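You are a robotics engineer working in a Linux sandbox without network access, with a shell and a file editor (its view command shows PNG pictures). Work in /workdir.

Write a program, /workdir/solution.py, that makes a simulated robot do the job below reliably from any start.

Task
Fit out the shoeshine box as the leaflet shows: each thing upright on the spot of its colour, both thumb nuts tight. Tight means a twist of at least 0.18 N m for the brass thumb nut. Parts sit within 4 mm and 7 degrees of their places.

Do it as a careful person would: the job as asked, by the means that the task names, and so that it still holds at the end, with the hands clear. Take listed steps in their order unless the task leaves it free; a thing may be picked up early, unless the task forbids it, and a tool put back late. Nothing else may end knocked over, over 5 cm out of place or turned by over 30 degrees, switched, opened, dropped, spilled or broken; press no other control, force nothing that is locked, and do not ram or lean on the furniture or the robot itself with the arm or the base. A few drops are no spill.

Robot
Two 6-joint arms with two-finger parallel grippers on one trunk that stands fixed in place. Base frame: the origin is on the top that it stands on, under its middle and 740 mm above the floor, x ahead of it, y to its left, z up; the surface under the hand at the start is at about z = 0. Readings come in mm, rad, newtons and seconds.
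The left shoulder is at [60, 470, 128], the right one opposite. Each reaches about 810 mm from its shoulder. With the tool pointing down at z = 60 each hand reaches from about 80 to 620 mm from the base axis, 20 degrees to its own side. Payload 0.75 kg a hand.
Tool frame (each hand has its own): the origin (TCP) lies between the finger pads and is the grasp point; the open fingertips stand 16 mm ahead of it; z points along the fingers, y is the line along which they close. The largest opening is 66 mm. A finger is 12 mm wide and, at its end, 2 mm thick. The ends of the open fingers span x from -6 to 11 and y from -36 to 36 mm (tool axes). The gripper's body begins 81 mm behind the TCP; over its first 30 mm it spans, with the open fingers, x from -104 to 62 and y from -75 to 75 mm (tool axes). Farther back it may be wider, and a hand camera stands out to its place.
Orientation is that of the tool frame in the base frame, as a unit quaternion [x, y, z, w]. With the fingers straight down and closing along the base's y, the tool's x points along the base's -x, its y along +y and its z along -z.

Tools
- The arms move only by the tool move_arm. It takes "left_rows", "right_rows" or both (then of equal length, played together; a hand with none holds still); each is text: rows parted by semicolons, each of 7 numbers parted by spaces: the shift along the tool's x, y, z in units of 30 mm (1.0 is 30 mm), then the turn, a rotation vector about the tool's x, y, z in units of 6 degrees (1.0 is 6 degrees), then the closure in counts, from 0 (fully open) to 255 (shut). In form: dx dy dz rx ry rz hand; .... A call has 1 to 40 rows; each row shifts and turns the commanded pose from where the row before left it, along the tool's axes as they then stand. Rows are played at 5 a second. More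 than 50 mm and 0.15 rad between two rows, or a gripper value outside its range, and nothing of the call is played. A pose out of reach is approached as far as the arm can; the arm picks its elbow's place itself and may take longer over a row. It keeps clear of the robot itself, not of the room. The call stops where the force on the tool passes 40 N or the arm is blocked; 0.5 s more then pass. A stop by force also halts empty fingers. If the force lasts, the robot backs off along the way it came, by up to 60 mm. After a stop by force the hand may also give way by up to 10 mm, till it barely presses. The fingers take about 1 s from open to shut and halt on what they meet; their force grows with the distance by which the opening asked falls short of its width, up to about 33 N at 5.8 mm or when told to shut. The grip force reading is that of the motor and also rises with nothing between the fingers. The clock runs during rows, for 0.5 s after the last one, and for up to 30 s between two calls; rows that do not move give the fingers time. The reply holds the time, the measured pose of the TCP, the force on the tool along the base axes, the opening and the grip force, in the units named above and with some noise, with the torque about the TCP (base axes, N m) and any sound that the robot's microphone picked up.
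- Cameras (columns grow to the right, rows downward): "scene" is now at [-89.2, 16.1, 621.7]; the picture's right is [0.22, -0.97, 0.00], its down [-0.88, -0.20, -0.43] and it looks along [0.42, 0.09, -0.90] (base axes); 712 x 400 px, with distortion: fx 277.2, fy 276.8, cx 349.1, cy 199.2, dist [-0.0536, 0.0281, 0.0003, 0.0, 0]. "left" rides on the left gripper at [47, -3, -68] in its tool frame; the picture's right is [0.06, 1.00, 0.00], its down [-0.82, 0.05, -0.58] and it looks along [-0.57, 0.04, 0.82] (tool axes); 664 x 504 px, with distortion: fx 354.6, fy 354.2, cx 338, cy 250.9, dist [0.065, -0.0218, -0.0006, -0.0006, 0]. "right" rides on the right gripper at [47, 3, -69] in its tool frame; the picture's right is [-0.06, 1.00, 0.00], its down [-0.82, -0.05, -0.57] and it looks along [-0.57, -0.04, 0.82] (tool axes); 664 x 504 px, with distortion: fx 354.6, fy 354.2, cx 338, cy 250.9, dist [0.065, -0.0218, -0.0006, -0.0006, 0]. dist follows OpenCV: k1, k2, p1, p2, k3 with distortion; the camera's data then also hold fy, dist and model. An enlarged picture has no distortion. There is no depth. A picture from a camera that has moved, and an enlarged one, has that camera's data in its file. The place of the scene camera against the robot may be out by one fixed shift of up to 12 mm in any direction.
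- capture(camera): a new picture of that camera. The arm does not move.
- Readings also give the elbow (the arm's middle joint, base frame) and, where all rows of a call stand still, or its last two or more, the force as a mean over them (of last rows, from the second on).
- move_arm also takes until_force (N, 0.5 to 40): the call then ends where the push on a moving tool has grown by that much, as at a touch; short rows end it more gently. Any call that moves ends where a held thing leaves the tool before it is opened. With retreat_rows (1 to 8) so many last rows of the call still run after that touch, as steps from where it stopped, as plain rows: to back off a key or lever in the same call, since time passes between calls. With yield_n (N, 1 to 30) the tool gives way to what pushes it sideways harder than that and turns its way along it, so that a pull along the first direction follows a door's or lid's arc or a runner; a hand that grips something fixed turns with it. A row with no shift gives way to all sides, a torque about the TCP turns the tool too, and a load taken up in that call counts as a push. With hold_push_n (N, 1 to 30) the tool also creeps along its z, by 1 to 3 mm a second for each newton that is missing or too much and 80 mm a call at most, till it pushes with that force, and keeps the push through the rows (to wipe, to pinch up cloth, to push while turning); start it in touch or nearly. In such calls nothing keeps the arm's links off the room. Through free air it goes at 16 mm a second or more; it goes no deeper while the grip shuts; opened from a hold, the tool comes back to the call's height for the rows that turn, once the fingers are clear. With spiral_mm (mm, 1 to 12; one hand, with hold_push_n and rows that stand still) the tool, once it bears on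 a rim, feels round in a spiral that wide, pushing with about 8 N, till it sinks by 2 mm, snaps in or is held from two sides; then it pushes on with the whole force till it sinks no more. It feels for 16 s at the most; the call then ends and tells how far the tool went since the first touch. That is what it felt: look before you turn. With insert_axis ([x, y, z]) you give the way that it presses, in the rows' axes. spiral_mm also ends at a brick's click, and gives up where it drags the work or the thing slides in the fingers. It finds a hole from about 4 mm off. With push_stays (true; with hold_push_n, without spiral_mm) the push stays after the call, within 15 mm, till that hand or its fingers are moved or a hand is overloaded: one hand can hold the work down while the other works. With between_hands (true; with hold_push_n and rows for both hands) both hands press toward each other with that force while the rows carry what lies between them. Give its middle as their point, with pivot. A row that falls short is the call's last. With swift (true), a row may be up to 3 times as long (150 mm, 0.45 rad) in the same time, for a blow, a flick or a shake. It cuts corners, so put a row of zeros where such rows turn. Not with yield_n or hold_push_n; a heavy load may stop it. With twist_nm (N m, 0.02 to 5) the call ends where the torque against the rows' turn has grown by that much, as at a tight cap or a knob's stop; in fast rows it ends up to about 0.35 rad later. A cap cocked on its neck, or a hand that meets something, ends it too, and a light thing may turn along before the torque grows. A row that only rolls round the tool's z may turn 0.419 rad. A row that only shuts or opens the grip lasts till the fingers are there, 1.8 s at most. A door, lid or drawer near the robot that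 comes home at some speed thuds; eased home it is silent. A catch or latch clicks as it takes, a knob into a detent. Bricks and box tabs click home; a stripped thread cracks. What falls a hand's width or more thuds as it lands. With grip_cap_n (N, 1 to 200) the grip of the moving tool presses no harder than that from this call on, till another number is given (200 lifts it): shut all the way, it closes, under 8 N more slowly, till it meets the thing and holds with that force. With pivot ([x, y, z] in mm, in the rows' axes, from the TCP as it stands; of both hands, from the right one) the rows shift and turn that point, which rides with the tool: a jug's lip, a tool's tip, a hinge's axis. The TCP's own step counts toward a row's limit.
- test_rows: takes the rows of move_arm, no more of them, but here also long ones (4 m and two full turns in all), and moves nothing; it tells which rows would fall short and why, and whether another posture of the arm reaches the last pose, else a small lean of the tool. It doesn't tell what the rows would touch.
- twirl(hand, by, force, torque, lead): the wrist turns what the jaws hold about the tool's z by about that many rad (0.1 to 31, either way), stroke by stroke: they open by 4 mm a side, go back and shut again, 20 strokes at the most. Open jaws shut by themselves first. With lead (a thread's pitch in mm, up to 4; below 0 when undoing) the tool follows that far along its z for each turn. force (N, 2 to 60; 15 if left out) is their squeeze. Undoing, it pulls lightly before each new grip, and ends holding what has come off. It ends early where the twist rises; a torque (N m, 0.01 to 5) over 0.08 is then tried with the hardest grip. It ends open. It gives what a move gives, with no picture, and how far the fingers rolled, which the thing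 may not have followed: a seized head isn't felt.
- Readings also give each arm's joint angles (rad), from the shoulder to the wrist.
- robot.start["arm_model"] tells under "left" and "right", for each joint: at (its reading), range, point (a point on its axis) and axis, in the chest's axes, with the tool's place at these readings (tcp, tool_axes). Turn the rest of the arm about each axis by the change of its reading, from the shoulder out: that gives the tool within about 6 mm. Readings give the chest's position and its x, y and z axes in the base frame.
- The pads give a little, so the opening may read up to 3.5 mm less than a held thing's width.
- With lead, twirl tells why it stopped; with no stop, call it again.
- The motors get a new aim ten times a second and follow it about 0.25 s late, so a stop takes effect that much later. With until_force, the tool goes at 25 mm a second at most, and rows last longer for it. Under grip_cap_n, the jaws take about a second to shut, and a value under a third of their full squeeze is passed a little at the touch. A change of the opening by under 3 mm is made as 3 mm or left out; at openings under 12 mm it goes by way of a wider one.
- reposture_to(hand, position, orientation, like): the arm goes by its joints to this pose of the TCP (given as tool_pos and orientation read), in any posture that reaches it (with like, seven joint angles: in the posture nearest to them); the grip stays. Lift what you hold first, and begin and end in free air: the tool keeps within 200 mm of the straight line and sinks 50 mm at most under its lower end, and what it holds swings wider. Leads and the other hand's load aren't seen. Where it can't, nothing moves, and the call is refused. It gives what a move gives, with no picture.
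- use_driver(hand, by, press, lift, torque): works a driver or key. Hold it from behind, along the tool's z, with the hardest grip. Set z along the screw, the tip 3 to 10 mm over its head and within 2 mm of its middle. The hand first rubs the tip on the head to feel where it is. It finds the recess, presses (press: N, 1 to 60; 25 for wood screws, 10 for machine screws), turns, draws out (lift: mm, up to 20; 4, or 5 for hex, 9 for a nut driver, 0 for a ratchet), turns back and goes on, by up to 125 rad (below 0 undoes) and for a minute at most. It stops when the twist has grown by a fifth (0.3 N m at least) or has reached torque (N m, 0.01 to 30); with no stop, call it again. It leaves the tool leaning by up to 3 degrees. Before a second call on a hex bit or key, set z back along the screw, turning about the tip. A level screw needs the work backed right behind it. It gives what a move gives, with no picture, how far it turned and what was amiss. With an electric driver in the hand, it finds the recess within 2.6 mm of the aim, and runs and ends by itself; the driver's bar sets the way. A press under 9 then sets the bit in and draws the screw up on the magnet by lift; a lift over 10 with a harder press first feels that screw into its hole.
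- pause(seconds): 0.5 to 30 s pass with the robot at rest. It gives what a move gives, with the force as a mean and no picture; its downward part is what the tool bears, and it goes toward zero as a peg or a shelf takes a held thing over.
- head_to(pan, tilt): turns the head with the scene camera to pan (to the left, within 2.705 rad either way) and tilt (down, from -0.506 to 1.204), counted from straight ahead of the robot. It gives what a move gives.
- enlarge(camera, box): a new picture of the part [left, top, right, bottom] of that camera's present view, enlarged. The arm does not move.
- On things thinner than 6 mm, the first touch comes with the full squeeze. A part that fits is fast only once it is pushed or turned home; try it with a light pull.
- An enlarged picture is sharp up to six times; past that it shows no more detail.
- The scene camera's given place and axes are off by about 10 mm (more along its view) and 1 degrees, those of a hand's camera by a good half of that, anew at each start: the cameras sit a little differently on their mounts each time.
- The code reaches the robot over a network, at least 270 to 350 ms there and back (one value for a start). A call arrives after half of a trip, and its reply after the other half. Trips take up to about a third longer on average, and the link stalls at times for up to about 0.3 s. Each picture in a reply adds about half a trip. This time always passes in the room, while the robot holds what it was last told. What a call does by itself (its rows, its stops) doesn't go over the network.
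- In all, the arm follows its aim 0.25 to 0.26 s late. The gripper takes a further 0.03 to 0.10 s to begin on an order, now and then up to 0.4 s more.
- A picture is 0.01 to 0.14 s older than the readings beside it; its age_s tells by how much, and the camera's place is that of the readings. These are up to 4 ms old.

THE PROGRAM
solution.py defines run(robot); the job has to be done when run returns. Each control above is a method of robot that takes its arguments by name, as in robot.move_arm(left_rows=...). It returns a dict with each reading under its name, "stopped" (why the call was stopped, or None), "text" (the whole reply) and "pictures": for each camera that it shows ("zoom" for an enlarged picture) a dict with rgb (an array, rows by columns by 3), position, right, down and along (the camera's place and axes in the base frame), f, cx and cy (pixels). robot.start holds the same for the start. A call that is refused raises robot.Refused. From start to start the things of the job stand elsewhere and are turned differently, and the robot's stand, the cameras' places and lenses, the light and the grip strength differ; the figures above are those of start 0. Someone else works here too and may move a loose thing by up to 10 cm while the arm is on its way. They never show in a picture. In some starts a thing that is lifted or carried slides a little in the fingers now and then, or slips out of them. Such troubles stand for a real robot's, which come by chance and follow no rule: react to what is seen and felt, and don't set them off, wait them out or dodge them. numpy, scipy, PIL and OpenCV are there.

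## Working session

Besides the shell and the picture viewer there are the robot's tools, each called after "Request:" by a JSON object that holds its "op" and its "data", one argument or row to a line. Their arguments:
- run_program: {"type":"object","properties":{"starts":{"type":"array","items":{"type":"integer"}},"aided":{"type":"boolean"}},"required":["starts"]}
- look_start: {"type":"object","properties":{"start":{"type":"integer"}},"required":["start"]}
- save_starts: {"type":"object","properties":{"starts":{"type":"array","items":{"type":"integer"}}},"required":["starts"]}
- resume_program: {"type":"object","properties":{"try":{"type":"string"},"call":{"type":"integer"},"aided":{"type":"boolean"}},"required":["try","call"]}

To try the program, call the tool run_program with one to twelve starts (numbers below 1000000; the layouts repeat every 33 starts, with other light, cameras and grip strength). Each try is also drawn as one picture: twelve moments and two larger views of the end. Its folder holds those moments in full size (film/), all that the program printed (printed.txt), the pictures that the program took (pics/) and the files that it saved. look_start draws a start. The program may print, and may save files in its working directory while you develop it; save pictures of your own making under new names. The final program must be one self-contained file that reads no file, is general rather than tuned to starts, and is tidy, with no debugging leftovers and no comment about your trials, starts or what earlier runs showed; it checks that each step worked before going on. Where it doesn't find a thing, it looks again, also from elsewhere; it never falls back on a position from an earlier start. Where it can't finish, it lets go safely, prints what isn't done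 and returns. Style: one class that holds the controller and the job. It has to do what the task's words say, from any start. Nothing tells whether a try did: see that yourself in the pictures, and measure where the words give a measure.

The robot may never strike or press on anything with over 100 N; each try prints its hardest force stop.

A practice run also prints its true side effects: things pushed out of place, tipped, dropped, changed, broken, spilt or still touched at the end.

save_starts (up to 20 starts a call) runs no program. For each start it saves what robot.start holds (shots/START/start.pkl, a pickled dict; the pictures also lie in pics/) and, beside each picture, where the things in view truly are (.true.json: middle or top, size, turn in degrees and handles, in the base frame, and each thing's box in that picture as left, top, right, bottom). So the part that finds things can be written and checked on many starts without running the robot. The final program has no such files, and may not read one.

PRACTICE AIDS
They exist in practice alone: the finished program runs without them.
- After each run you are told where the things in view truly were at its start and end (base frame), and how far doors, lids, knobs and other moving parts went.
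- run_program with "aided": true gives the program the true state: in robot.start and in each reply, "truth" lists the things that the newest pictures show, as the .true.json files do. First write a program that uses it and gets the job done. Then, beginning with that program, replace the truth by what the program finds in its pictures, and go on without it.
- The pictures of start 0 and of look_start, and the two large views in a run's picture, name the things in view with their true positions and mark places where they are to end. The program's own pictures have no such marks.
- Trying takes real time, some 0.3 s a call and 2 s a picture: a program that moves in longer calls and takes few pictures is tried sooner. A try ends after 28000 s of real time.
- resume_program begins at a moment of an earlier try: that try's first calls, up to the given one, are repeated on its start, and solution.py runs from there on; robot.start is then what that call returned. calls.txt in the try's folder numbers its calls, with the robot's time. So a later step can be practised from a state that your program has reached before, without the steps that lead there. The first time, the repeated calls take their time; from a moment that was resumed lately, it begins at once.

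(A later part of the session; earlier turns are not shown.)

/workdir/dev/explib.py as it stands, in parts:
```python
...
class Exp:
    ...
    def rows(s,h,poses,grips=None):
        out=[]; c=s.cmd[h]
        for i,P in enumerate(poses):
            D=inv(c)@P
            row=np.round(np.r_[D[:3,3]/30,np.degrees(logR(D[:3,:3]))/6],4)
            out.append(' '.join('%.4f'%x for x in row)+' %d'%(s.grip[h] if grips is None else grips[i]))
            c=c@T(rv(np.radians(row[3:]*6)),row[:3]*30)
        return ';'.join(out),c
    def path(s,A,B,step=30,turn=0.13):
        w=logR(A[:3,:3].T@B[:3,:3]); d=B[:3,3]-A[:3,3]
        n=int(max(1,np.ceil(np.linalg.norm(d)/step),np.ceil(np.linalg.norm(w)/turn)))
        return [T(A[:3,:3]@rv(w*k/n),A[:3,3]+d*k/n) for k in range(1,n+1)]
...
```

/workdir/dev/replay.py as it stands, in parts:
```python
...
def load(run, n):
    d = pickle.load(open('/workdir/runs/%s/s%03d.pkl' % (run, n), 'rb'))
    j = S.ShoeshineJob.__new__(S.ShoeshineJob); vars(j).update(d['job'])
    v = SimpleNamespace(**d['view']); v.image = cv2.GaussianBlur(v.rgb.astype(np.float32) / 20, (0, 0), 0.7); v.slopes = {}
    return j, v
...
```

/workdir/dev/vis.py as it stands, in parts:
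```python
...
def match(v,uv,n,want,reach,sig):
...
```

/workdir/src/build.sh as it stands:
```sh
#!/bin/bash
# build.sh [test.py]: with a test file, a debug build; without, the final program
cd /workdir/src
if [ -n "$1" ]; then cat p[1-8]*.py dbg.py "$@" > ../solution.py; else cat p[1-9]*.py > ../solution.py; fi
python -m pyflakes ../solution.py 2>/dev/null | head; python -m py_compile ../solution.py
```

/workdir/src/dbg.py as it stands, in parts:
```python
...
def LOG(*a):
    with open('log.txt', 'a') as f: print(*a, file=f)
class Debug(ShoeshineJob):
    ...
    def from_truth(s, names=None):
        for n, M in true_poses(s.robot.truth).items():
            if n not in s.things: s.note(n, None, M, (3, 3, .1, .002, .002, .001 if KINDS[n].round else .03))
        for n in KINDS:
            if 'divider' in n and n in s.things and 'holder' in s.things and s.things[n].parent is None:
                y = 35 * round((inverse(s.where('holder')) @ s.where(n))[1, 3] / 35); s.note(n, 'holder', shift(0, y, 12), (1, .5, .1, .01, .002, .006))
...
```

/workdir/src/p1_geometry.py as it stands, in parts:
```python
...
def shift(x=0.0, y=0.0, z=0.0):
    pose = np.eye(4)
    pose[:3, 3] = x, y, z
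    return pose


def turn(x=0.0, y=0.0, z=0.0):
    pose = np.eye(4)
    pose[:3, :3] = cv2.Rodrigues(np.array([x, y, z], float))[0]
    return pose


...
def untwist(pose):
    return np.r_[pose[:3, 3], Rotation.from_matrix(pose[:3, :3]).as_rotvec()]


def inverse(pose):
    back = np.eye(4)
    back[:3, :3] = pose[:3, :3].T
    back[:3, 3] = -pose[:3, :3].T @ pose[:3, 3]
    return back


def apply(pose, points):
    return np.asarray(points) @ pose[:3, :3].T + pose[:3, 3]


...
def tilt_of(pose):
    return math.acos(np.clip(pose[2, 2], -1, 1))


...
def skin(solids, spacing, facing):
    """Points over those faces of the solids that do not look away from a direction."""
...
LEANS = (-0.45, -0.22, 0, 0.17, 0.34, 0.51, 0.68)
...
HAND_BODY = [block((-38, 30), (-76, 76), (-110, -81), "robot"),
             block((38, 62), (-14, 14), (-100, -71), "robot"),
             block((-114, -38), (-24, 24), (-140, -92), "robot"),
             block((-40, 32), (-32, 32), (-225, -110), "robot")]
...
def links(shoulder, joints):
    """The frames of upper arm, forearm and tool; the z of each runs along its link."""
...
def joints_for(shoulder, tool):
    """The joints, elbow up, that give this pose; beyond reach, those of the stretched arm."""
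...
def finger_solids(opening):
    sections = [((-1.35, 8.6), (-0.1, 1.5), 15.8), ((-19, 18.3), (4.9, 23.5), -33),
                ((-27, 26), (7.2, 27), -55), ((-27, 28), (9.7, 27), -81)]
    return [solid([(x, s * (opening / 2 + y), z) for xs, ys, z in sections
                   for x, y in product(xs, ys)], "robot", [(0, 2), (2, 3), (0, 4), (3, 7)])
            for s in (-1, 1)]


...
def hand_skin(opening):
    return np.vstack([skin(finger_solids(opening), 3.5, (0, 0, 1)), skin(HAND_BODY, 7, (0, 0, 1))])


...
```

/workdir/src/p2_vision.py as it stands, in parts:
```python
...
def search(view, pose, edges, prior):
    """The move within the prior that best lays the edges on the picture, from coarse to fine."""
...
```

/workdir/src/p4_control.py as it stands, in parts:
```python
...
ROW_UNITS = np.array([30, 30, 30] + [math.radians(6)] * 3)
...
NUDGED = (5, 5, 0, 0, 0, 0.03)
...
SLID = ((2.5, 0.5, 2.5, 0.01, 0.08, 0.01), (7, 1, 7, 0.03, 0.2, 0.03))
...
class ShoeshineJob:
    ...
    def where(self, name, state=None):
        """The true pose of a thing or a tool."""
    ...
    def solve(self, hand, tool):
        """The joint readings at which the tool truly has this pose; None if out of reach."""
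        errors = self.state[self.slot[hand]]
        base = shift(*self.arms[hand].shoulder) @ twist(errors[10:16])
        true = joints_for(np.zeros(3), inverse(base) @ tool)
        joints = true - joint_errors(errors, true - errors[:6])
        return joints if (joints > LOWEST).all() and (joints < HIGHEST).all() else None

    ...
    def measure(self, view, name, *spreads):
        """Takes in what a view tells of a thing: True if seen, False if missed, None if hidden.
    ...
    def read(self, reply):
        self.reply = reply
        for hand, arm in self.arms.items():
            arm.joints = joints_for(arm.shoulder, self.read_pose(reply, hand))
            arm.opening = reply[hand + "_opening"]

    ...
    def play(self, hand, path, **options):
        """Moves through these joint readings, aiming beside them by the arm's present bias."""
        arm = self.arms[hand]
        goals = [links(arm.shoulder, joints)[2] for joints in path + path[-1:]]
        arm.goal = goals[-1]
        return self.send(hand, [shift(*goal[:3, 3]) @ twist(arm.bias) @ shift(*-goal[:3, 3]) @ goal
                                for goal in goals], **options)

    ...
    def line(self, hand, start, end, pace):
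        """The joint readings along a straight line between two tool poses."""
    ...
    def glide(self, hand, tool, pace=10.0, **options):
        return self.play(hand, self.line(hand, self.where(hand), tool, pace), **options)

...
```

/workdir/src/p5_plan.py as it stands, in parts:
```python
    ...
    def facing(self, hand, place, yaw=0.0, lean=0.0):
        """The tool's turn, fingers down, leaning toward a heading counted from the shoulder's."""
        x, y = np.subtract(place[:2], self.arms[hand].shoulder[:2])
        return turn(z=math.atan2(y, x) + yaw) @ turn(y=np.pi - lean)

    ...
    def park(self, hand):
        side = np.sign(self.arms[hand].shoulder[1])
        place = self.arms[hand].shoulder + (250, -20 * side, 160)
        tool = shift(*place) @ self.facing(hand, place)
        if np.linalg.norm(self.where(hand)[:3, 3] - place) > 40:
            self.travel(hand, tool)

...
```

View /workdir/tmp/g.png

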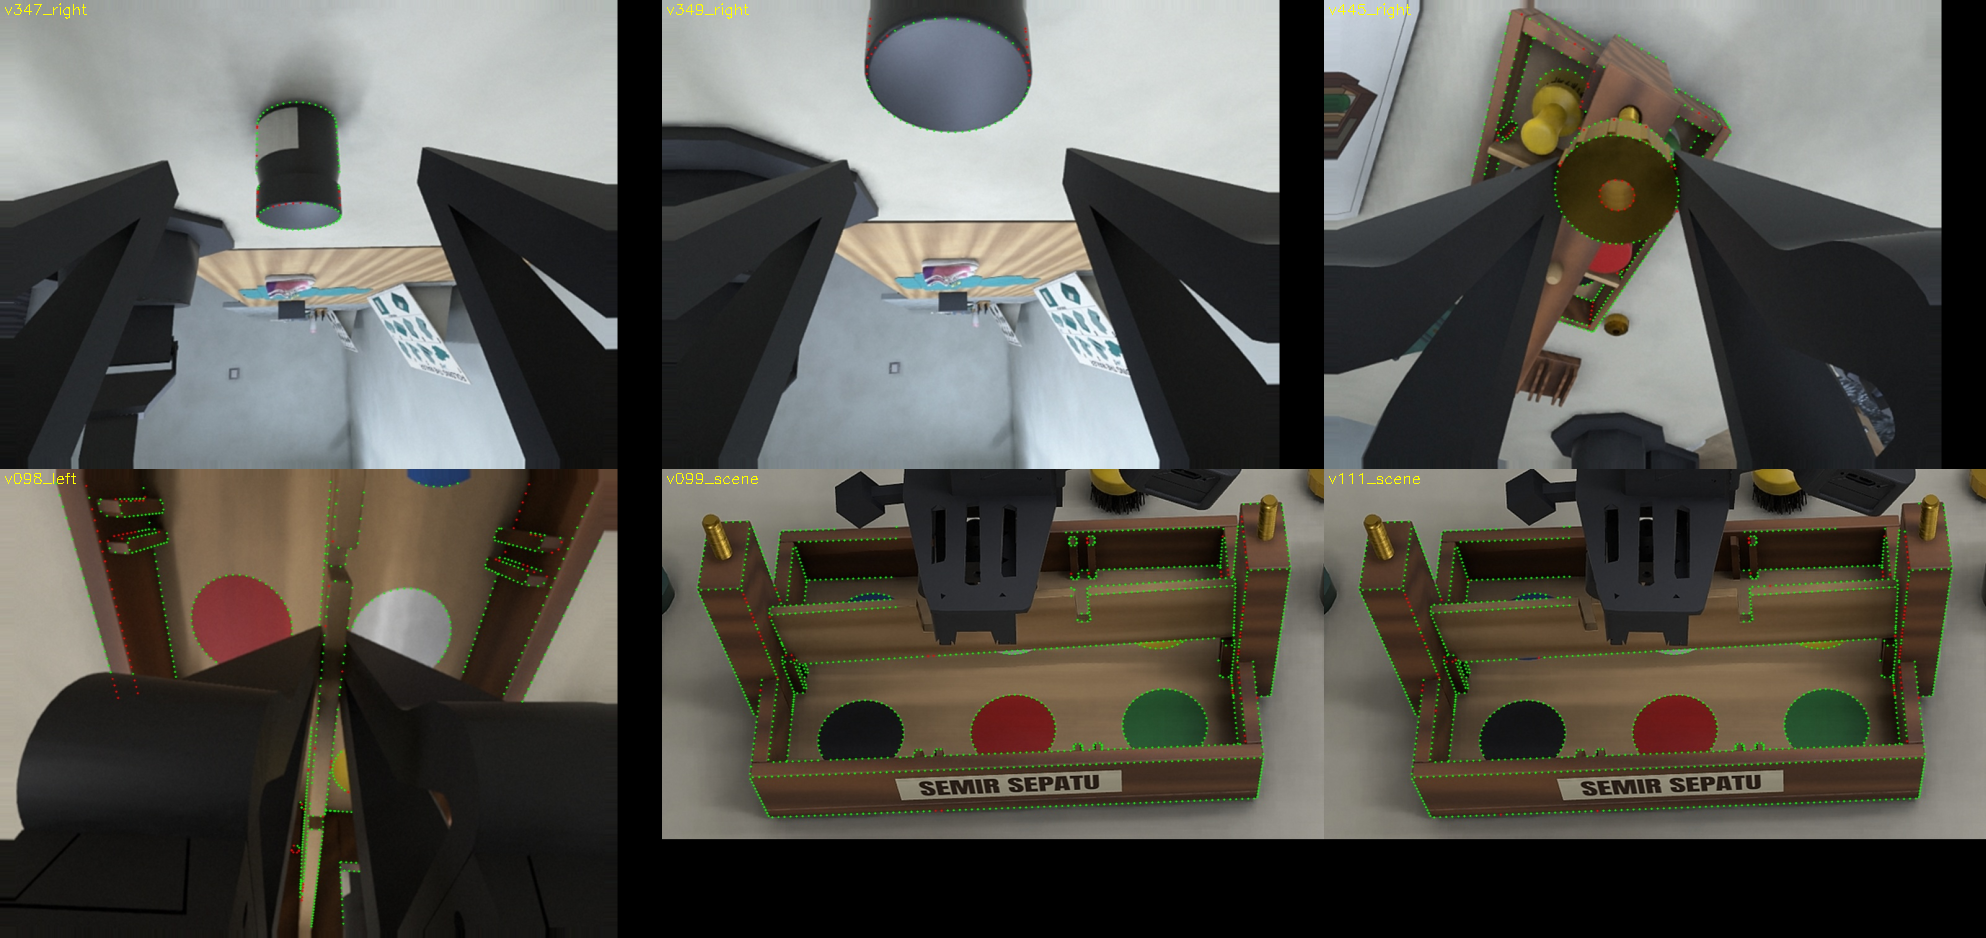

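```bash
cd /workdir; sed -n '/ 47 align/,$p' runs/020_start3/log.txt | grep -B4 -E "lower" | grep -E "err|lower" | cut -c1-120; cat > tmp/r1.py <<'E'
import sys; sys.path.insert(0,'/workdir/dev')
from replay import *
for n in (57,70,85,99,111):
    j,v=load('020_start3',n)
    for name in ('box','long divider'): j.measure(v,name,NUDGED if name=='box' else SLID[0])
    M=inverse(j.where('box'))@j.where('long divider')
    print(n, apply(M,[(-115,0,0),(115,0,0),(-115,0,44),(115,0,44)]).round(1).tolist())
j,v=load('020_start3',99)
a=v.rgb[:,:,::-1]
cv2.imwrite('/workdir/tmp/a.png',np.hstack([cv2.resize(a[130:270,90:200],None,fx=6,fy=6,interpolation=cv2.INTER_CUBIC),cv2.resize(a[100:240,560:670],None,fx=6,fy=6,interpolation=cv2.INTER_CUBIC)])*1.8)
E
python tmp/r1.py
```

```text
      err rad/tan/z [-0.   -0.07 11.09] rot [ 0.07 -0.11 -0.03]
      err rad/tan/z [0.17 0.52 4.17] rot [0.05 0.01 0.16]
      err rad/tan/z [0.   0.27 3.08] rot [-0.06 -0.02  0.33]
      err rad/tan/z [0.1  0.06 1.16] rot [0.02 0.12 0.34]
  55 lower True 0.1/11.1(2) 0.9/4.2(6) 1.0/3.1(5) 0.9/1.1(5) f [-1.7, 2.3, 5.2]
      err rad/tan/z [-0.36  0.27 11.39] rot [ 0.06 -0.23 -0.03]
      err rad/tan/z [0.06 1.08 9.28] rot [ 0.12 -0.45 -0.17]
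      err rad/tan/z [0.67 1.63 6.68] rot [ 0.16 -0.56 -0.07]
  68 lower False 0.5/11.4(1) 1.5/9.3(3) 2.2/6.7(12) f [-1.1, 4.1, 12.0]
      err rad/tan/z [ 0.12 -0.43 12.65] rot [ 0.14 -0.24  0.11]
      err rad/tan/z [0.46 0.44 7.76] rot [ 0.13 -0.6   0.07]
      err rad/tan/z [0.15 0.51 3.35] rot [ 0.16 -0.71  0.34]
      err rad/tan/z [0.4  1.05 0.72] rot [ 0.22 -0.46  0.34]
  83 lower True 0.6/12.7(2) 1.1/7.8(3) 1.6/3.4(5) 2.1/0.8(7) f [-1.9, 3.9, 6.6]
      err rad/tan/z [ 0.17 -0.14 10.04] rot [-0.19  0.13 -0.04]
      err rad/tan/z [0.61 0.51 4.82] rot [-0.14  0.03  0.23]
      err rad/tan/z [0.31 0.58 2.03] rot [-0.28  0.11  0.25]
      err rad/tan/z [0.17 0.55 0.33] rot [-0.28  0.11  0.26]
  97 lower True 0.3/10.0(3) 1.3/4.8(5) 1.2/2.0(5) 1.2/0.3(5) f [-1.9, 3.3, 5.1]
      err rad/tan/z [ 0.11 -0.26 11.44] rot [0.01 0.12 0.03]
      err rad/tan/z [0.65 0.55 4.72] rot [-0.02  0.23  0.14]
      err rad/tan/z [0.21 0.59 2.43] rot [-0.12  0.19  0.16]
      err rad/tan/z [0.1  0.41 1.13] rot [-0.12  0.2   0.1 ]
  109 lower True 0.3/11.4(2) 1.2/4.7(5) 1.0/2.4(4) 0.6/1.1(6) f [0.3, 2.1, 5.6]
57 [[-114.1, 0.4, 35.2], [115.9, 0.6, 39.6], [-114.9, 0.6, 79.2], [115.1, 0.8, 83.6]]
70 [[-114.2, 2.8, 42.6], [115.8, 2.9, 42.7], [-114.2, 2.6, 86.6], [115.8, 2.7, 86.7]]
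85 [[-113.6, 0.5, 31.2], [116.1, 2.7, 43.1], [-115.9, 0.3, 75.1], [113.8, 2.5, 87.1]]
99 [[-113.8, 0.4, 32.1], [116.0, 1.4, 41.0], [-115.5, 0.7, 76.0], [114.3, 1.7, 85.0]]
111 [[-113.9, 0.4, 34.0], [116.0, 1.1, 40.7], [-115.2, 0.5, 78.0], [114.7, 1.2, 84.6]][ WARN:0@1.155] global loadsave.cpp:1063 imwrite_ Unsupported depth image for selected encoder is fallbacked to CV_8U.
```

View /workdir/tmp/a.png

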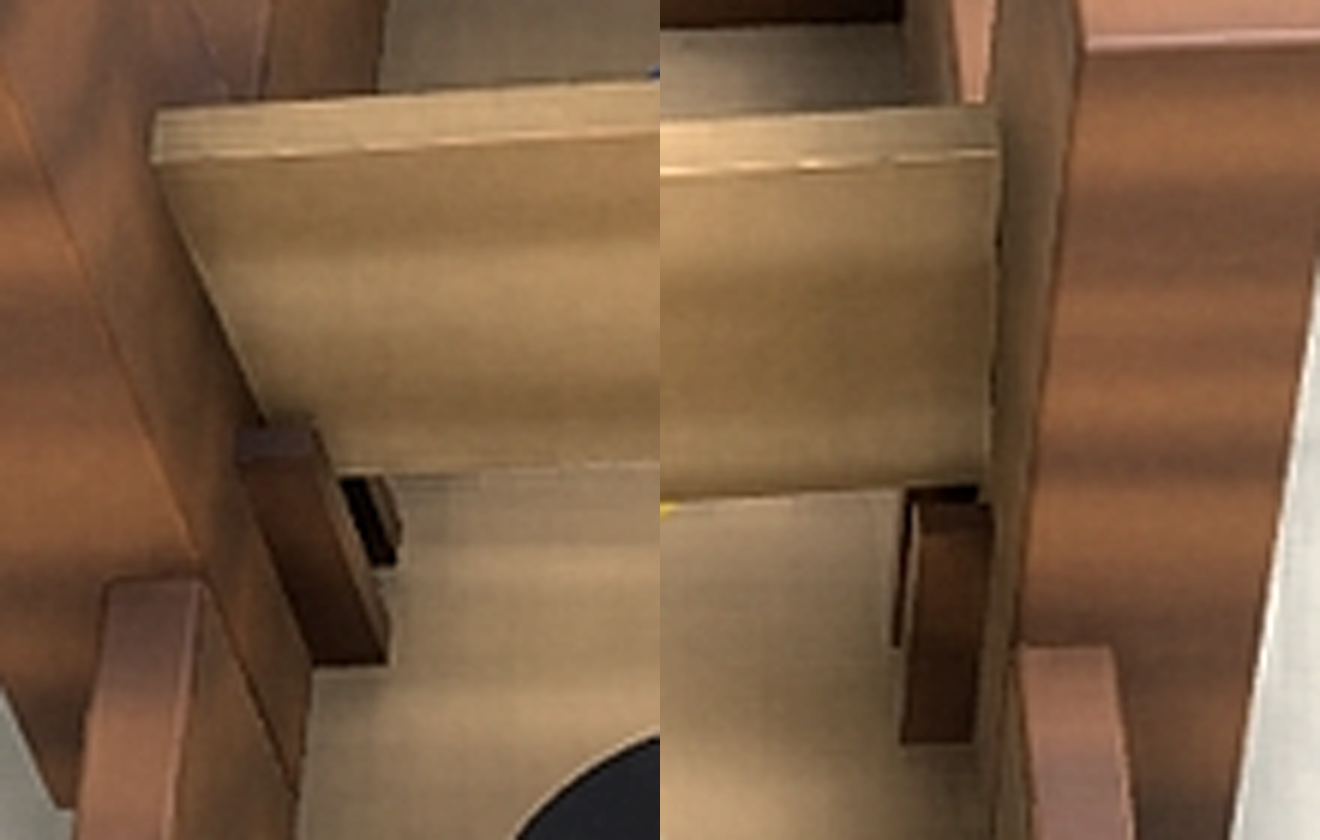

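```bash
cd /workdir/src; cat > t4.py <<'E'
def run(robot):
    j = Debug(robot); j.keep = False; hand = 'left'; arm = j.arms[hand]
    j.robot.truth = j.robot.start['truth']; j.from_truth(); j.park('right')
    place = np.array([330, 70, 215.]); tool = shift(*place) @ turn(z=np.pi / 2) @ turn(y=np.pi)
    j.glide(hand, tool, 20)
    q0 = j.solve(hand, tool)
    def show(tag, q=q0):
        W = turn(z=q[0])[:3, :3]; goal = links(arm.shoulder, q)[2]
        LOG('%-12s t %.1f dq(mrad) %s  rad/tan/z %s' % (tag, j.reply['time'], np.round((arm.joints - q) * 1e3, 1), W.T @ (j.where(hand) - goal)[:3, 3]))
    def waits(tag, q=q0, n=3):
        show(tag, q)
        for k in range(n): j.read(j.robot.pause(seconds=0.7 * 2 ** k)); show('', q)
    d = np.array([0.012, 0, 0, 0.02, 0, 0.02])
    for s in (1, -1):
        j.play(hand, [q0 + s * d] * 2 + [q0] * 2); waits('from %d' % s)
        q1 = j.solve(hand, shift(z=-12) @ tool); j.play(hand, j.line(hand, tool, shift(z=-12) @ tool, 4)); waits('down', q1, 1)
        j.play(hand, [q0] * 2); waits('up', q0, 1)
    d = np.array([0.012, 0.012, 0.016, 0.025, 0.025, 0.025])
    for s in (1, -1, 1):
        j.play(hand, [q0 + s * d * a for a in (1.5, -1, .75, -.55, .4, -.3, .2, -.12) for _ in range(2)] + [q0]); waits('degauss %d' % s, n=1)
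        q1 = j.solve(hand, shift(z=-12) @ tool); j.play(hand, j.line(hand, tool, shift(z=-12) @ tool, 4)); waits('down', q1, 1)
    for step in range(1, 8):
        q = q0 + d * 0.15 * step; j.play(hand, [q]); show('step %d' % step, q)
    for step in range(6, -4, -1):
        q = q0 + d * 0.15 * step; j.play(hand, [q]); show('step %d' % step, q)
    j.glide(hand, shift(300, 470, 300) @ turn(y=np.pi), 25)
    random = np.random.default_rng(0); out = []
    for k in range(260):
        a, r = random.uniform(-2.2, -0.2), random.uniform(100, 240)
        place = np.r_[arm.shoulder[:2] + r * np.array([np.cos(a), np.sin(a)]), random.uniform(15, 70)]
        if k >= 170: place = np.r_[random.uniform(20, 190), random.uniform(-150, 230), random.uniform(15, 70)]
        tool = shift(*place) @ j.facing(hand, place, random.uniform(-2.6, 2.6), random.choice(LEANS))
        if j.solve(hand, tool) is None or j.solve(hand, shift(z=150) @ tool) is None: continue
        aims = [shift(z=z) @ tool for z in (150, 120, 90, 60, 30, 0)]; last = arm.aim; rows = []
        for aim in aims: rows.append(' '.join('%.4f' % v for v in untwist(inverse(last) @ aim) / ROW_UNITS) + ' 0'); last = aim
        try: text = j.robot.test_rows(left_rows=';'.join(rows))['text']
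        except Exception as e: text = 'refused %s' % e
        out.append((tool, text))
    pickle.dump(out, open('guard.pkl', 'wb'))
E
./build.sh t4.py
```

```text
(no output)
```

Request:
{"op": "run_program", "data": {
  "starts": [3],
  "aided": true
}}

```text
start 3: the program ran to its end; ended at 169 s after 276 calls; force stops 0; side effects: none; picture: runs/021_start3/film.png
truly, at the start (base frame, mm): shoeshine box middle [331.0, 68.0, 74.0], turned -88.0 degrees; long divider middle [288.0, 337.0, 34.0], turned -99.0 degrees; short divider middle [219.0, 348.0, 34.0], turned -99.0 degrees; short divider middle [254.0, 342.0, 34.0], turned -99.0 degrees; blue cleaner bottle middle [423.0, -376.0, 48.0], turned 73.0 degrees; white whitener bottle middle [303.0, -281.0, 48.0], turned -113.0 degrees; yellow dauber brush middle [465.0, 13.0, 39.0], turned 104.0 degrees; black cream jar middle [388.0, -122.0, 28.0], turned -6.0 degrees; red cream jar middle [407.0, -213.0, 28.0], turned 94.0 degrees; green cream jar middle [78.0, -162.0, 28.0], turned 141.0 degrees; bridge bar middle [105.0, 245.0, 12.0], turned 106.0 degrees; green footrest middle [382.0, 349.0, 11.0], turned 98.0 degrees; brass thumb nut middle [469.0, -114.0, 8.0], turned 164.0 degrees; brass thumb nut middle [510.0, -211.0, 8.0], turned -108.0 degrees; wooden divider holder middle [254.0, 342.0, 13.0], turned -99.0 degrees; leaflet middle [619.0, 91.0, 133.0], turned -91.0 degrees
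truly, at the end (base frame, mm): shoeshine box middle [331.0, 68.0, 74.0], turned -88.0 degrees; long divider middle [288.0, 337.0, 34.0], turned -99.0 degrees; short divider middle [219.0, 348.0, 34.0], turned -99.0 degrees; short divider middle [254.0, 342.0, 34.0], turned -99.0 degrees; blue cleaner bottle middle [423.0, -376.0, 48.0], turned 73.0 degrees; white whitener bottle middle [303.0, -281.0, 48.0], turned -113.0 degrees; yellow dauber brush middle [465.0, 13.0, 39.0], turned 104.0 degrees; black cream jar middle [388.0, -122.0, 28.0], turned -6.0 degrees; red cream jar middle [407.0, -213.0, 28.0], turned 94.0 degrees; green cream jar middle [78.0, -162.0, 28.0], turned 141.0 degrees; bridge bar middle [105.0, 245.0, 12.0], turned 106.0 degrees; green footrest middle [382.0, 349.0, 11.0], turned 98.0 degrees; brass thumb nut middle [469.0, -114.0, 8.0], turned 164.0 degrees; brass thumb nut middle [510.0, -211.0, 8.0], turned -108.0 degrees; wooden divider holder middle [254.0, 342.0, 13.0], turned -99.0 degrees
```

```bash
cd /workdir; cat runs/021_start3/log.txt | sed 's/  */ /g'; python - <<'E'
import pickle,re,collections
o=pickle.load(open('/workdir/runs/021_start3/guard.pkl','rb')); print(len(o))
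c=collections.Counter(re.sub(r'-?\d+(\.\d+)?','N',t)[:330] for _,t in o)
for k,v in c.most_common(7): print(v,k)
E
```

```text
from 1 t 13.7 dq(mrad) [ 1.6 2.5 -4.1 5.6 4.7 3.8] rad/tan/z [-0.07 1.86 0. ]
 t 15.2 dq(mrad) [ 1.3 2.6 -3.9 5.6 4.4 4.9] rad/tan/z [-0.05 1.72 -0.1 ]
 t 17.5 dq(mrad) [ 1. 3.2 -4.2 5.6 4.1 4.7] rad/tan/z [ 0.12 1.61 -0.3 ]
 t 21.1 dq(mrad) [ 0.6 3.6 -4.2 5.6 3.7 4.3] rad/tan/z [ 0.23 1.41 -0.5 ]
down t 22.9 dq(mrad) [ 0.9 8.7 -14.8 4. 6.8 4.1] rad/tan/z [1.78 1.21 0.2 ]
 t 24.4 dq(mrad) [ 0.2 10.1 -16. 5.5 9. 3.6] rad/tan/z [ 1.64 1.18 -0.1 ]
up t 25.9 dq(mrad) [ 1.1 2.7 4.8 4.8 -0.4 4.7] rad/tan/z [-0.43 1.5 -2.7 ]
 t 27.4 dq(mrad) [1.2 3.5 2.8 4.8 0.7 4.7] rad/tan/z [-0.3 1.53 -2.5 ]
from -1 t 29.2 dq(mrad) [-3.4 3.7 -1.2 1.2 1.9 -6.1] rad/tan/z [ 0.13 -1.42 -1.4 ]
 t 30.7 dq(mrad) [-3.4 3.6 -0.8 1.2 1.5 -6.1] rad/tan/z [ 0.13 -1.42 -1.5 ]
 t 32.9 dq(mrad) [-3.1 3.4 -0.1 1.2 1.1 -5.8] rad/tan/z [ 0.1 -1.28 -1.6 ]
 t 36.6 dq(mrad) [-3. 3.6 -0.1 1.2 0.8 -5.6] rad/tan/z [ 0.16 -1.19 -1.7 ]
down t 38.4 dq(mrad) [-2.7 9.5 -5.8 1.2 0.5 -5.4] rad/tan/z [ 1.57 -1.06 -2.9 ]
 t 39.9 dq(mrad) [-2.6 9.1 -4.7 1.2 -0.1 -5.3] rad/tan/z [ 1.49 -1.01 -3. ]
up t 41.3 dq(mrad) [-2.4 4.6 7.6 0.4 -4. -5.2] rad/tan/z [-0.01 -1.08 -4.5 ]
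 t 42.8 dq(mrad) [-2.4 5.5 4.8 0.4 -2.1 -5.1] rad/tan/z [ 0.13 -1.05 -4.1 ]
degauss 1 t 47.5 dq(mrad) [-1.9 14.2 -5.9 3.6 4.6 -1.4] rad/tan/z [ 1.19 -0.2 -5.1 ]
 t 49.0 dq(mrad) [-1.2 12.1 -3.2 2. 1.7 -1. ] rad/tan/z [ 1.19 -0.2 -4.9 ]
down t 50.8 dq(mrad) [ -1.5 19.5 -25.3 2. 16.4 -1.3] rad/tan/z [ 2.44 -0.32 -1.9 ]
 t 52.2 dq(mrad) [ -1.5 18.8 -23.5 2. 15.3 -1.3] rad/tan/z [ 2.3 -0.35 -2.1 ]
degauss -1 t 56.9 dq(mrad) [-2.6 11.6 -9.1 2.8 4.2 -2.2] rad/tan/z [ 1.58 -0.7 -2.9 ]
 t 58.4 dq(mrad) [-2.6 11.5 -8.6 2.8 3.8 -2.2] rad/tan/z [ 1.58 -0.7 -3. ]
down t 60.2 dq(mrad) [ -2.6 18.7 -14.2 2. 6.1 -2.4] rad/tan/z [ 2.55 -0.87 -4.8 ]
 t 61.8 dq(mrad) [ -2.5 18.3 -13.6 2. 5.9 -2.3] rad/tan/z [ 2.46 -0.82 -4.8 ]
degauss 1 t 66.4 dq(mrad) [ -1.9 15.4 -13. 4.4 6.6 -4. ] rad/tan/z [ 2.02 -0.04 -3.6 ]
 t 67.9 dq(mrad) [ -1.1 15. -12.4 2.4 6. -3.5] rad/tan/z [ 2.02 -0.04 -3.6 ]
down t 69.8 dq(mrad) [-1.9 20.1 -9.5 5.2 4.7 -4.2] rad/tan/z [ 2.14 0.13 -6.9 ]
 t 71.3 dq(mrad) [-1.7 19.8 -8.9 5.2 4.4 -4.1] rad/tan/z [ 2.05 0.18 -6.9 ]
step 1 t 72.5 dq(mrad) [-3. 12.9 0.7 5.9 2.7 -0.8] rad/tan/z [ 0.42 -0.27 -6.43]
step 2 t 73.7 dq(mrad) [-2.6 9.9 -6. 1.8 6.4 -5.1] rad/tan/z [ 0.49 -0.9 -2.97]
step 3 t 75.0 dq(mrad) [-2.3 8.4 -8.3 -1.9 2.2 -6.8] rad/tan/z [ 1.57 -1.48 -1.62]
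step 4 t 76.2 dq(mrad) [ -2.5 6.7 -10.3 -3.8 0.4 -0.1] rad/tan/z [ 2.13 -1.94 -0.19]
step 5 t 77.4 dq(mrad) [ -4.4 3.8 -10.8 -0.7 3.1 -3. ] rad/tan/z [ 1.45 -2.27 1.33]
step 6 t 78.6 dq(mrad) [ -4.5 2.7 -12.4 0.9 2.8 -4.2] rad/tan/z [ 1.68 -2. 2.34]
step 7 t 79.8 dq(mrad) [ -5.5 2.1 -11.1 4.1 1.4 -6.1] rad/tan/z [ 1.72 -1.83 2.23]
step 6 t 81.1 dq(mrad) [-2. 3.3 -7.2 1.5 5.1 -1.6] rad/tan/z [ 0.42 -0.65 0.54]
step 5 t 82.3 dq(mrad) [ 0.3 4.4 -3.4 1.7 5.5 2. ] rad/tan/z [-0.2 0.44 -1.07]
step 4 t 83.5 dq(mrad) [ 1.4 9. -9.8 1.8 12.6 4.6] rad/tan/z [-0.22 1. -1.39]
step 3 t 84.7 dq(mrad) [-0.6 10.5 -8.4 6.1 13.7 7.5] rad/tan/z [-0.54 0.93 -2.52]
step 2 t 86.0 dq(mrad) [ 0.4 13.7 -10.7 2.1 17.5 0.8] rad/tan/z [-0.66 0.61 -3.37]
step 1 t 87.2 dq(mrad) [ 0.6 12.7 -4.9 5.6 10.5 2.9] rad/tan/z [-0.26 1.4 -4.63]
step 0 t 88.4 dq(mrad) [-1.3 18.3 -8.8 3.7 13.6 2.1] rad/tan/z [ 0.19 0.11 -6.2 ]
step -1 t 89.6 dq(mrad) [ 0.6 17.9 -4.7 5.4 7.2 5.7] rad/tan/z [ 0.81 1.38 -7.29]
step -2 t 90.8 dq(mrad) [-1. 18.3 -7.3 9.1 7.3 4.6] rad/tan/z [ 1.26 1.33 -6.69]
step -3 t 92.1 dq(mrad) [ 1.2 21.9 -9.2 2.9 11.6 0.1] rad/tan/z [ 1.03 1.14 -7.91]
228
135 every row is in reach
22 left hand would fall short: row N, N, N, N, N, N (row N: joint N at its end (N is at the shoulder); short by N mm and N rad; another posture of the arm reaches the last pose)
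18 left hand would fall short: row N, N (row N: the arm would meet the robot's body; short by N mm and N rad; no clear posture reaches the last pose from here)
17 left hand would fall short: row N, N, N (row N: the arm would meet the robot's body; short by N mm and N rad; no clear posture reaches the last pose from here)
13 left hand would fall short: row N (row N: the arm would meet the robot's body; short by N mm and N rad; no clear posture reaches the last pose from here; it does with the tool turned by [N, N, N] rad about the base axes)
7 left hand would fall short: row N, N (row N: the arm would meet the robot's body; short by N mm and N rad; no clear posture reaches the last pose from here; it does with the tool turned by [N, N, N] rad about the base axes)
5 left hand would fall short: row N, N, N, N, N, N (row N: joint N at its end (N is at the shoulder); short by N mm and N rad; no clear posture reaches the last pose from here)
```

```bash
cd /workdir; cat > tmp/r1.py <<'E'
import sys; sys.path.insert(0,'/workdir/dev')
from replay import *
import re
o=pickle.load(open('/workdir/runs/021_start3/guard.pkl','rb'))
sh=np.array([60,470,128.])
res=[]
for tool,t in o:
    if 'joint' in t and 'at its end' in t: continue
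    bad='meet' in t
    pts=apply(tool,hand_skin(66)); 
    d=np.hypot(pts[:,0]-sh[0],pts[:,1]-sh[1]); 
    low=pts[:,2]<175
    pole=np.hypot(pts[:,0],pts[:,1])
    res.append((bad,d[low].min(),pole[pts[:,2]<175].min(),np.hypot(*(tool[:2,3]-sh[:2])),np.hypot(*tool[:2,3]),np.hypot(*(tool[:2,3]-100*tool[:2,2]-sh[:2])),np.hypot(*(tool[:2,3]-100*tool[:2,2])),joints_for(sh,tool)[2],tool[2,3]))
r=np.array(res); near=r[:,3]<245
for nm,m,cols in (('base',near,(1,3,5,7)),('pole',~near,(2,4,6))):
    for c in cols:
        b=np.sort(r[m&(r[:,0]==1),c]); g=np.sort(r[m&(r[:,0]==0),c])
        print(nm,c,'bad n',len(b),'top',b[-6:].round(1),'good n',len(g),'low',g[:6].round(1))
print([t for _,t in o if 'at its end' in t][:2])
E
python tmp/r1.py
```

```text
base 1 bad n 53 top [ 94.2  95.7  97.5  97.8 102.8 111.3] good n 97 low [55.  57.9 73.9 75.2 76.4 77.8]
base 3 bad n 53 top [166.  167.1 169.5 178.1 181.3 186.3] good n 97 low [134.7 144.2 154.2 155.1 155.4 158.7]
base 5 bad n 53 top [169.8 171.  171.2 172.7 174.9 193.6] good n 97 low [110.1 137.7 139.4 143.3 143.5 144.2]
base 7 bad n 53 top [2.7 2.7 2.7 2.8 2.8 2.8] good n 97 low [2.  2.  2.1 2.1 2.1 2.1]
pole 2 bad n 9 top [ 3.6  3.8  5.5  6.8 10.  25.6] good n 38 low [ 7.1 13.2 21.5 25.6 28.7 30.9]
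pole 4 bad n 9 top [ 68.2  69.2  82.1  84.9  91.9 106.9] good n 38 low [ 88.4  89.9 103.  107.9 114.3 134.5]
pole 6 bad n 9 top [ 53.6  66.7  72.9  78.6  85.2 105.5] good n 38 low [ 66.7  94.5  97.3  98.6  99.4 103. ]
['left hand would fall short: row 1, 2, 3, 4, 5, 6 (row 1: joint 6 at its end (1 is at the shoulder); short by 42.0 mm and 0.506 rad; no clear posture reaches the last pose from here)', 'left hand would fall short: row 1, 2, 3, 4, 5, 6 (row 1: joint 6 at its end (1 is at the shoulder); short by 99.0 mm and 0.838 rad; no clear posture reaches the last pose from here; it does with the tool turned by [0.436, -0.192, 0.227] rad about the base axes)']
```

```bash
cd /workdir; cat > tmp/r1.py <<'E'
import sys; sys.path.insert(0,'/workdir/dev')
from replay import *
import re
o=pickle.load(open('/workdir/runs/021_start3/guard.pkl','rb'))
sh=np.array([60,470,128.])
im=np.full((700,1000,3),255,np.uint8)
def P(p): return (int(20+(520-p[1])*1.4),int(680-(p[0]+20)*1.9))
def P(p): return (int(20+(560-p[1])*1.4),int(600-(p[0]+60)*1.4))
cv2.circle(im,P(sh),int(74*1.4),(0,0,0)); cv2.circle(im,P((0,0)),int(40*1.4),(0,0,0))
rows=[]
for tool,t in o:
    if 'at its end' in t: continue
    bad='meet' in t
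    short=float(re.search(r'short by ([\d.]+)',t).group(1)) if bad else 0
    first=int(re.search(r'row (\d)',t).group(1)) if bad else 0
    c=(0,0,255) if bad else (0,160,0)
    cv2.circle(im,P(tool[:3,3]),3,c,-1); cv2.line(im,P(tool[:3,3]),P(apply(tool,(-15,0,0))),c)
    if bad: cv2.putText(im,'%d'%(tool[2,3]+30*(6-first)+short),P(tool[:3,3]),0,.35,(0,0,0))
    rows.append((tool,bad,first,short))
cv2.imwrite('tmp/a.png',im)
# boundary poses
pts=np.vstack([skin(finger_solids(66),5,(0,0,0)),skin(HAND_BODY,8,(0,0,0))])
for tool,bad,first,short in rows:
    if bad and np.hypot(*(tool[:2,3]-sh[:2]))<245 and first>1 and np.hypot(*(tool[:2,3]-sh[:2]))>140:
        T=shift(z=30*(6-first)+short)@tool; q=joints_for(sh,T); up,fo,_=links(sh,q)
        p=apply(T,pts); r=np.hypot(p[:,0]-sh[0],p[:,1]-sh[1]); d=np.hypot(np.maximum(r-52,0),np.maximum(p[:,2]-165,0)); i=d.argmin()
        u=apply(inverse(up),p); du=np.hypot(np.hypot(u[:,0],u[:,1]),np.maximum(0,-u[:,2]))
        print('r %.0f z %.0f spin %.1f elbow %.2f lean %.2f dbase %.0f at %s dupper %.0f'%(np.hypot(*(T[:2,3]-sh[:2])),T[2,3],q[5],q[2],np.pi-tilt_of(T),d.min(),pts[i].round(),du.min()))
E
python tmp/r1.py
```

```text
r 142 z 101 spin 2.3 elbow 2.38 lean 0.51 dbase 24 at [-14. -76. -83.] dupper 80
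r 167 z 53 spin -0.8 elbow 2.41 lean 0.45 dbase 39 at [ 30.  76. -81.] dupper 92
r 144 z 95 spin -1.6 elbow 2.44 lean 0.22 dbase 5 at [-38.  76. -81.] dupper 68
r 166 z 77 spin -2.4 elbow 2.41 lean 0.68 dbase 35 at [-23.  76. -81.] dupper 89
r 169 z 44 spin -0.9 elbow 2.45 lean 0.00 dbase 42 at [  30.   76. -110.] dupper 94
r 164 z 59 spin -1.5 elbow 2.43 lean 0.00 dbase 36 at [   6.   76. -102.] dupper 89
r 146 z 99 spin -0.7 elbow 2.32 lean 0.22 dbase 40 at [ 30.  76. -81.] dupper 98
r 178 z 48 spin -1.4 elbow 2.46 lean 0.17 dbase 37 at [  30.   76. -110.] dupper 90
r 181 z 57 spin -1.7 elbow 2.59 lean 0.45 dbase 18 at [ -38.   76. -110.] dupper 71
r 160 z 57 spin 1.6 elbow 2.45 lean 0.00 dbase 32 at [  -4.  -76. -102.] dupper 85
r 141 z 119 spin 1.9 elbow 2.56 lean 0.68 dbase 0 at [ 27. -60. -73.] dupper 46
r 150 z 84 spin -1.5 elbow 2.51 lean 0.34 dbase 1 at [ 30.  76. -93.] dupper 60
r 163 z 78 spin 1.9 elbow 2.52 lean 0.51 dbase 10 at [  30.  -76. -110.] dupper 65
r 150 z 97 spin 1.4 elbow 2.41 lean 0.17 dbase 13 at [ 30. -76. -81.] dupper 76
r 158 z 55 spin -1.1 elbow 2.61 lean 0.34 dbase 16 at [  30.   76. -110.] dupper 72
r 160 z 83 spin 1.9 elbow 2.66 lean 0.68 dbase 0 at [  22.  -76. -110.] dupper 46
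r 150 z 93 spin -1.0 elbow 2.36 lean 0.22 dbase 26 at [ 30.  76. -81.] dupper 87
r 141 z 101 spin -2.8 elbow 2.17 lean 0.68 dbase 60 at [-1. 34. 16.] dupper 99
r 156 z 85 spin 2.1 elbow 2.39 lean 0.34 dbase 29 at [-23. -76. -83.] dupper 89
r 186 z 37 spin 1.6 elbow 2.66 lean 0.51 dbase 28 at [  30.  -76. -110.] dupper 80
r 146 z 76 spin -2.6 elbow 2.34 lean 0.68 dbase 33 at [-38.  76. -81.] dupper 86
```

View /workdir/tmp/a.png

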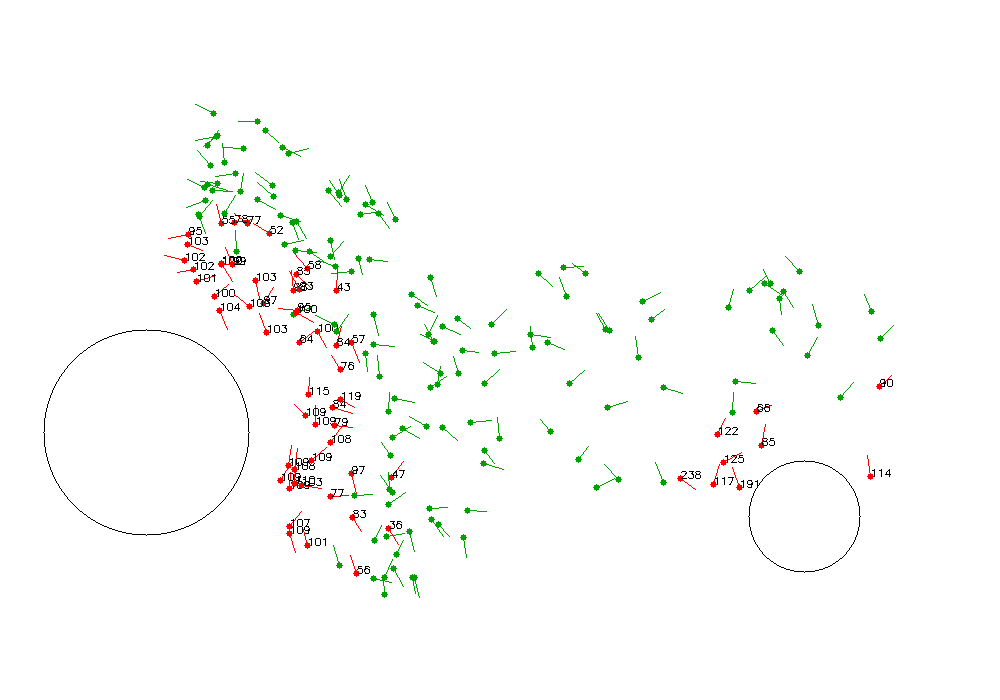

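```bash
cd /workdir; cat > tmp/drift.py <<'E'
import sys,re,glob,numpy as np
np.set_printoptions(precision=2,suppress=True,linewidth=200)
rows=[]
for f in sorted(glob.glob('/workdir/runs/%s*/log.txt'%sys.argv[1])):
    errs=[]; prev=None; name=''
    for l in open(f):
        if 'PLAN' in l: name=' '.join(l.split('PLAN')[1].split('cost')[0].split())
        m=re.match(r'\s+err rad/tan/z \[(.*?)\] rot \[(.*?)\]',l)
        if m: errs.append(np.array((m.group(1)+' '+m.group(2)).split(),float)); continue
        if ' lower ' in l and prev=='align' and len(errs)>2:
            print('%-22s z %5.1f'%(name,errs[0][2]), 'start',errs[0][[0,1,5]],'d1',(errs[1]-errs[0])[[0,1,2,5]],'d2',(errs[2]-errs[0])[[0,1,2,5]]); rows.append(np.r_[errs[1]-errs[0],errs[2]-errs[0]])
        if ' lower ' in l: prev='lower'; errs=[]
        elif ' align ' in l: prev='align'; errs=[]
        elif 'sees' in l: errs=[]
r=np.array(rows); print(r.mean(0)); print(r.std(0))
E
python tmp/drift.py 020_start2
```

```text
long divider left      z  29.8 start [ 0.18  0.52 -0.25] d1 [ -0.14  -0.4  -12.39  -0.04] d2 [  0.39  -1.2  -22.26   0.11]
long divider left      z  13.4 start [-0.19  0.16 -0.08] d1 [ 0.04  0.08 -9.62  0.14] d2 [ -0.02   0.12 -12.72   0.13]
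short divider 1 left   z  29.2 start [-0.93  0.11  0.56] d1 [  1.55  -0.3  -11.55  -0.3 ] d2 [  1.91   0.53 -22.01  -0.63]
short divider 1 left   z  12.2 start [-0.1   0.24  0.1 ] d1 [-0.02  0.05 -5.82 -0.13] d2 [ -0.33  -0.2  -10.83  -0.16]
short divider 1 left   z  12.2 start [ 0.04 -0.02  0.08] d1 [-1.05 -0.19 -7.51 -0.03] d2 [ -0.44  -0.16 -10.61  -0.03]
short divider 1 left   z  11.5 start [ 0.1   0.2  -0.13] d1 [-0.33 -0.34 -7.32 -0.04] d2 [-0.36 -0.21 -9.22 -0.04]
short divider 2 left   z  30.4 start [-0.2   0.85  0.04] d1 [ -0.15  -1.07 -11.76   0.09] d2 [  0.73  -1.35 -24.41  -0.31]
short divider 2 left   z  11.1 start [0.09 0.2  0.14] d1 [-0.21 -0.21 -5.23 -0.03] d2 [ 0.71 -0.31 -9.34  0.06]
brush right            z  31.0 start [-0.12 -0.74  0.08] d1 [-0.44 -0.12 -9.98  0.2 ] d2 [  0.52  -0.12 -21.86  -0.17]
brush right            z  39.8 start [-0.96 -0.65 -0.09] d1 [ 1.06 -0.32 -7.89 -0.04] d2 [  0.69  -0.51 -20.07   0.03]
white bottle right     z  49.8 start [-0.3   0.48 -0.07] d1 [  0.07  -0.45 -12.69   0.19] d2 [  1.09  -0.38 -25.01   0.42]
white bottle right     z  39.6 start [-0.15  1.06  0.01] d1 [ -0.26  -1.08 -11.78   0.22] d2 [ -0.85  -1.11 -24.58   0.05]
blue bottle left       z  47.2 start [-0.68  1.04  0.14] d1 [ 0.62 -1.17 -9.75 -0.2 ] d2 [  0.54  -1.18 -22.57  -0.43]
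blue bottle left       z  40.6 start [-0.48  0.17  0.04] d1 [ 0.52  0.17 -9.22  0.  ] d2 [  0.34   0.35 -19.22   0.07]
green jar right        z  22.6 start [ 0.14 -0.35  0.21] d1 [  0.33   0.14 -12.25  -0.34] d2 [ -0.33   0.61 -18.37  -0.29]
green jar right        z  39.9 start [-0.66  0.43  0.17] d1 [ -0.04  -1.36 -13.44  -0.1 ] d2 [  1.49  -1.35 -19.85  -0.12]
red jar right          z  22.9 start [0.57 0.33 0.12] d1 [  0.06  -0.72 -11.17   0.06] d2 [ -0.91  -0.67 -18.51   0.  ]
red jar right          z  41.6 start [-0.11  0.44 -0.28] d1 [ -0.46  -0.5  -11.18   0.06] d2 [  0.26  -0.14 -18.03   0.23]
bar left               z  29.6 start [ 0.48  0.6  -0.04] d1 [  0.21  -0.29 -13.67  -0.03] d2 [  1.01  -0.33 -23.12   0.11]
bar left               z  11.7 start [-0.07  0.09 -0.14] d1 [-0.24 -0.06 -6.89  0.14] d2 [-0.52  0.04 -9.99  0.03]
nut 1 left             z  16.3 start [-0.8   0.72  0.16] d1 [ 1.26 -0.04 -9.27 -0.03] d2 [  1.47  -2.42 -13.07  -0.49]
nut 2 right            z  19.1 start [ 0.09 -0.73  0.3 ] d1 [  0.     0.46 -10.46  -0.2 ] d2 [  0.21   0.53 -15.94  -0.17]
nut 2 right            z  12.6 start [ 0.4  -0.01 -0.16] d1 [-0.61 -0.14 -3.68  0.09] d2 [-0.72 -0.15 -3.75  0.13]
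footrest left          z  25.9 start [-0.22  0.18 -0.07] d1 [  0.14  -0.79 -12.25   0.07] d2 [ -0.49  -0.56 -19.48   0.06]
footrest left          z  13.9 start [ 0.35 -0.26  0.19] d1 [ -0.84  -0.07 -10.61  -0.28] d2 [ -0.59  -0.28 -13.21  -0.2 ]
long divider left      z  29.2 start [ 0.14 -0.69  0.2 ] d1 [ -0.06  -0.03 -11.22  -0.32] d2 [  0.89   0.18 -22.65  -0.34]
long divider left      z  11.6 start [-0.01 -0.31 -0.03] d1 [ 0.4   0.66 -5.8   0.12] d2 [-0.01  0.43 -9.49  0.1 ]
short divider 1 left   z  30.6 start [ 1.01 -0.26  0.25] d1 [ -0.36   0.18 -11.98  -0.12] d2 [ -0.9    0.37 -18.25  -0.11]
[  0.04  -0.28  -9.87   0.01  -0.15  -0.03   0.21  -0.34 -17.09   0.02  -0.25  -0.07]
[0.57 0.47 2.62 0.13 0.24 0.16 0.77 0.69 5.72 0.19 0.41 0.23]
```

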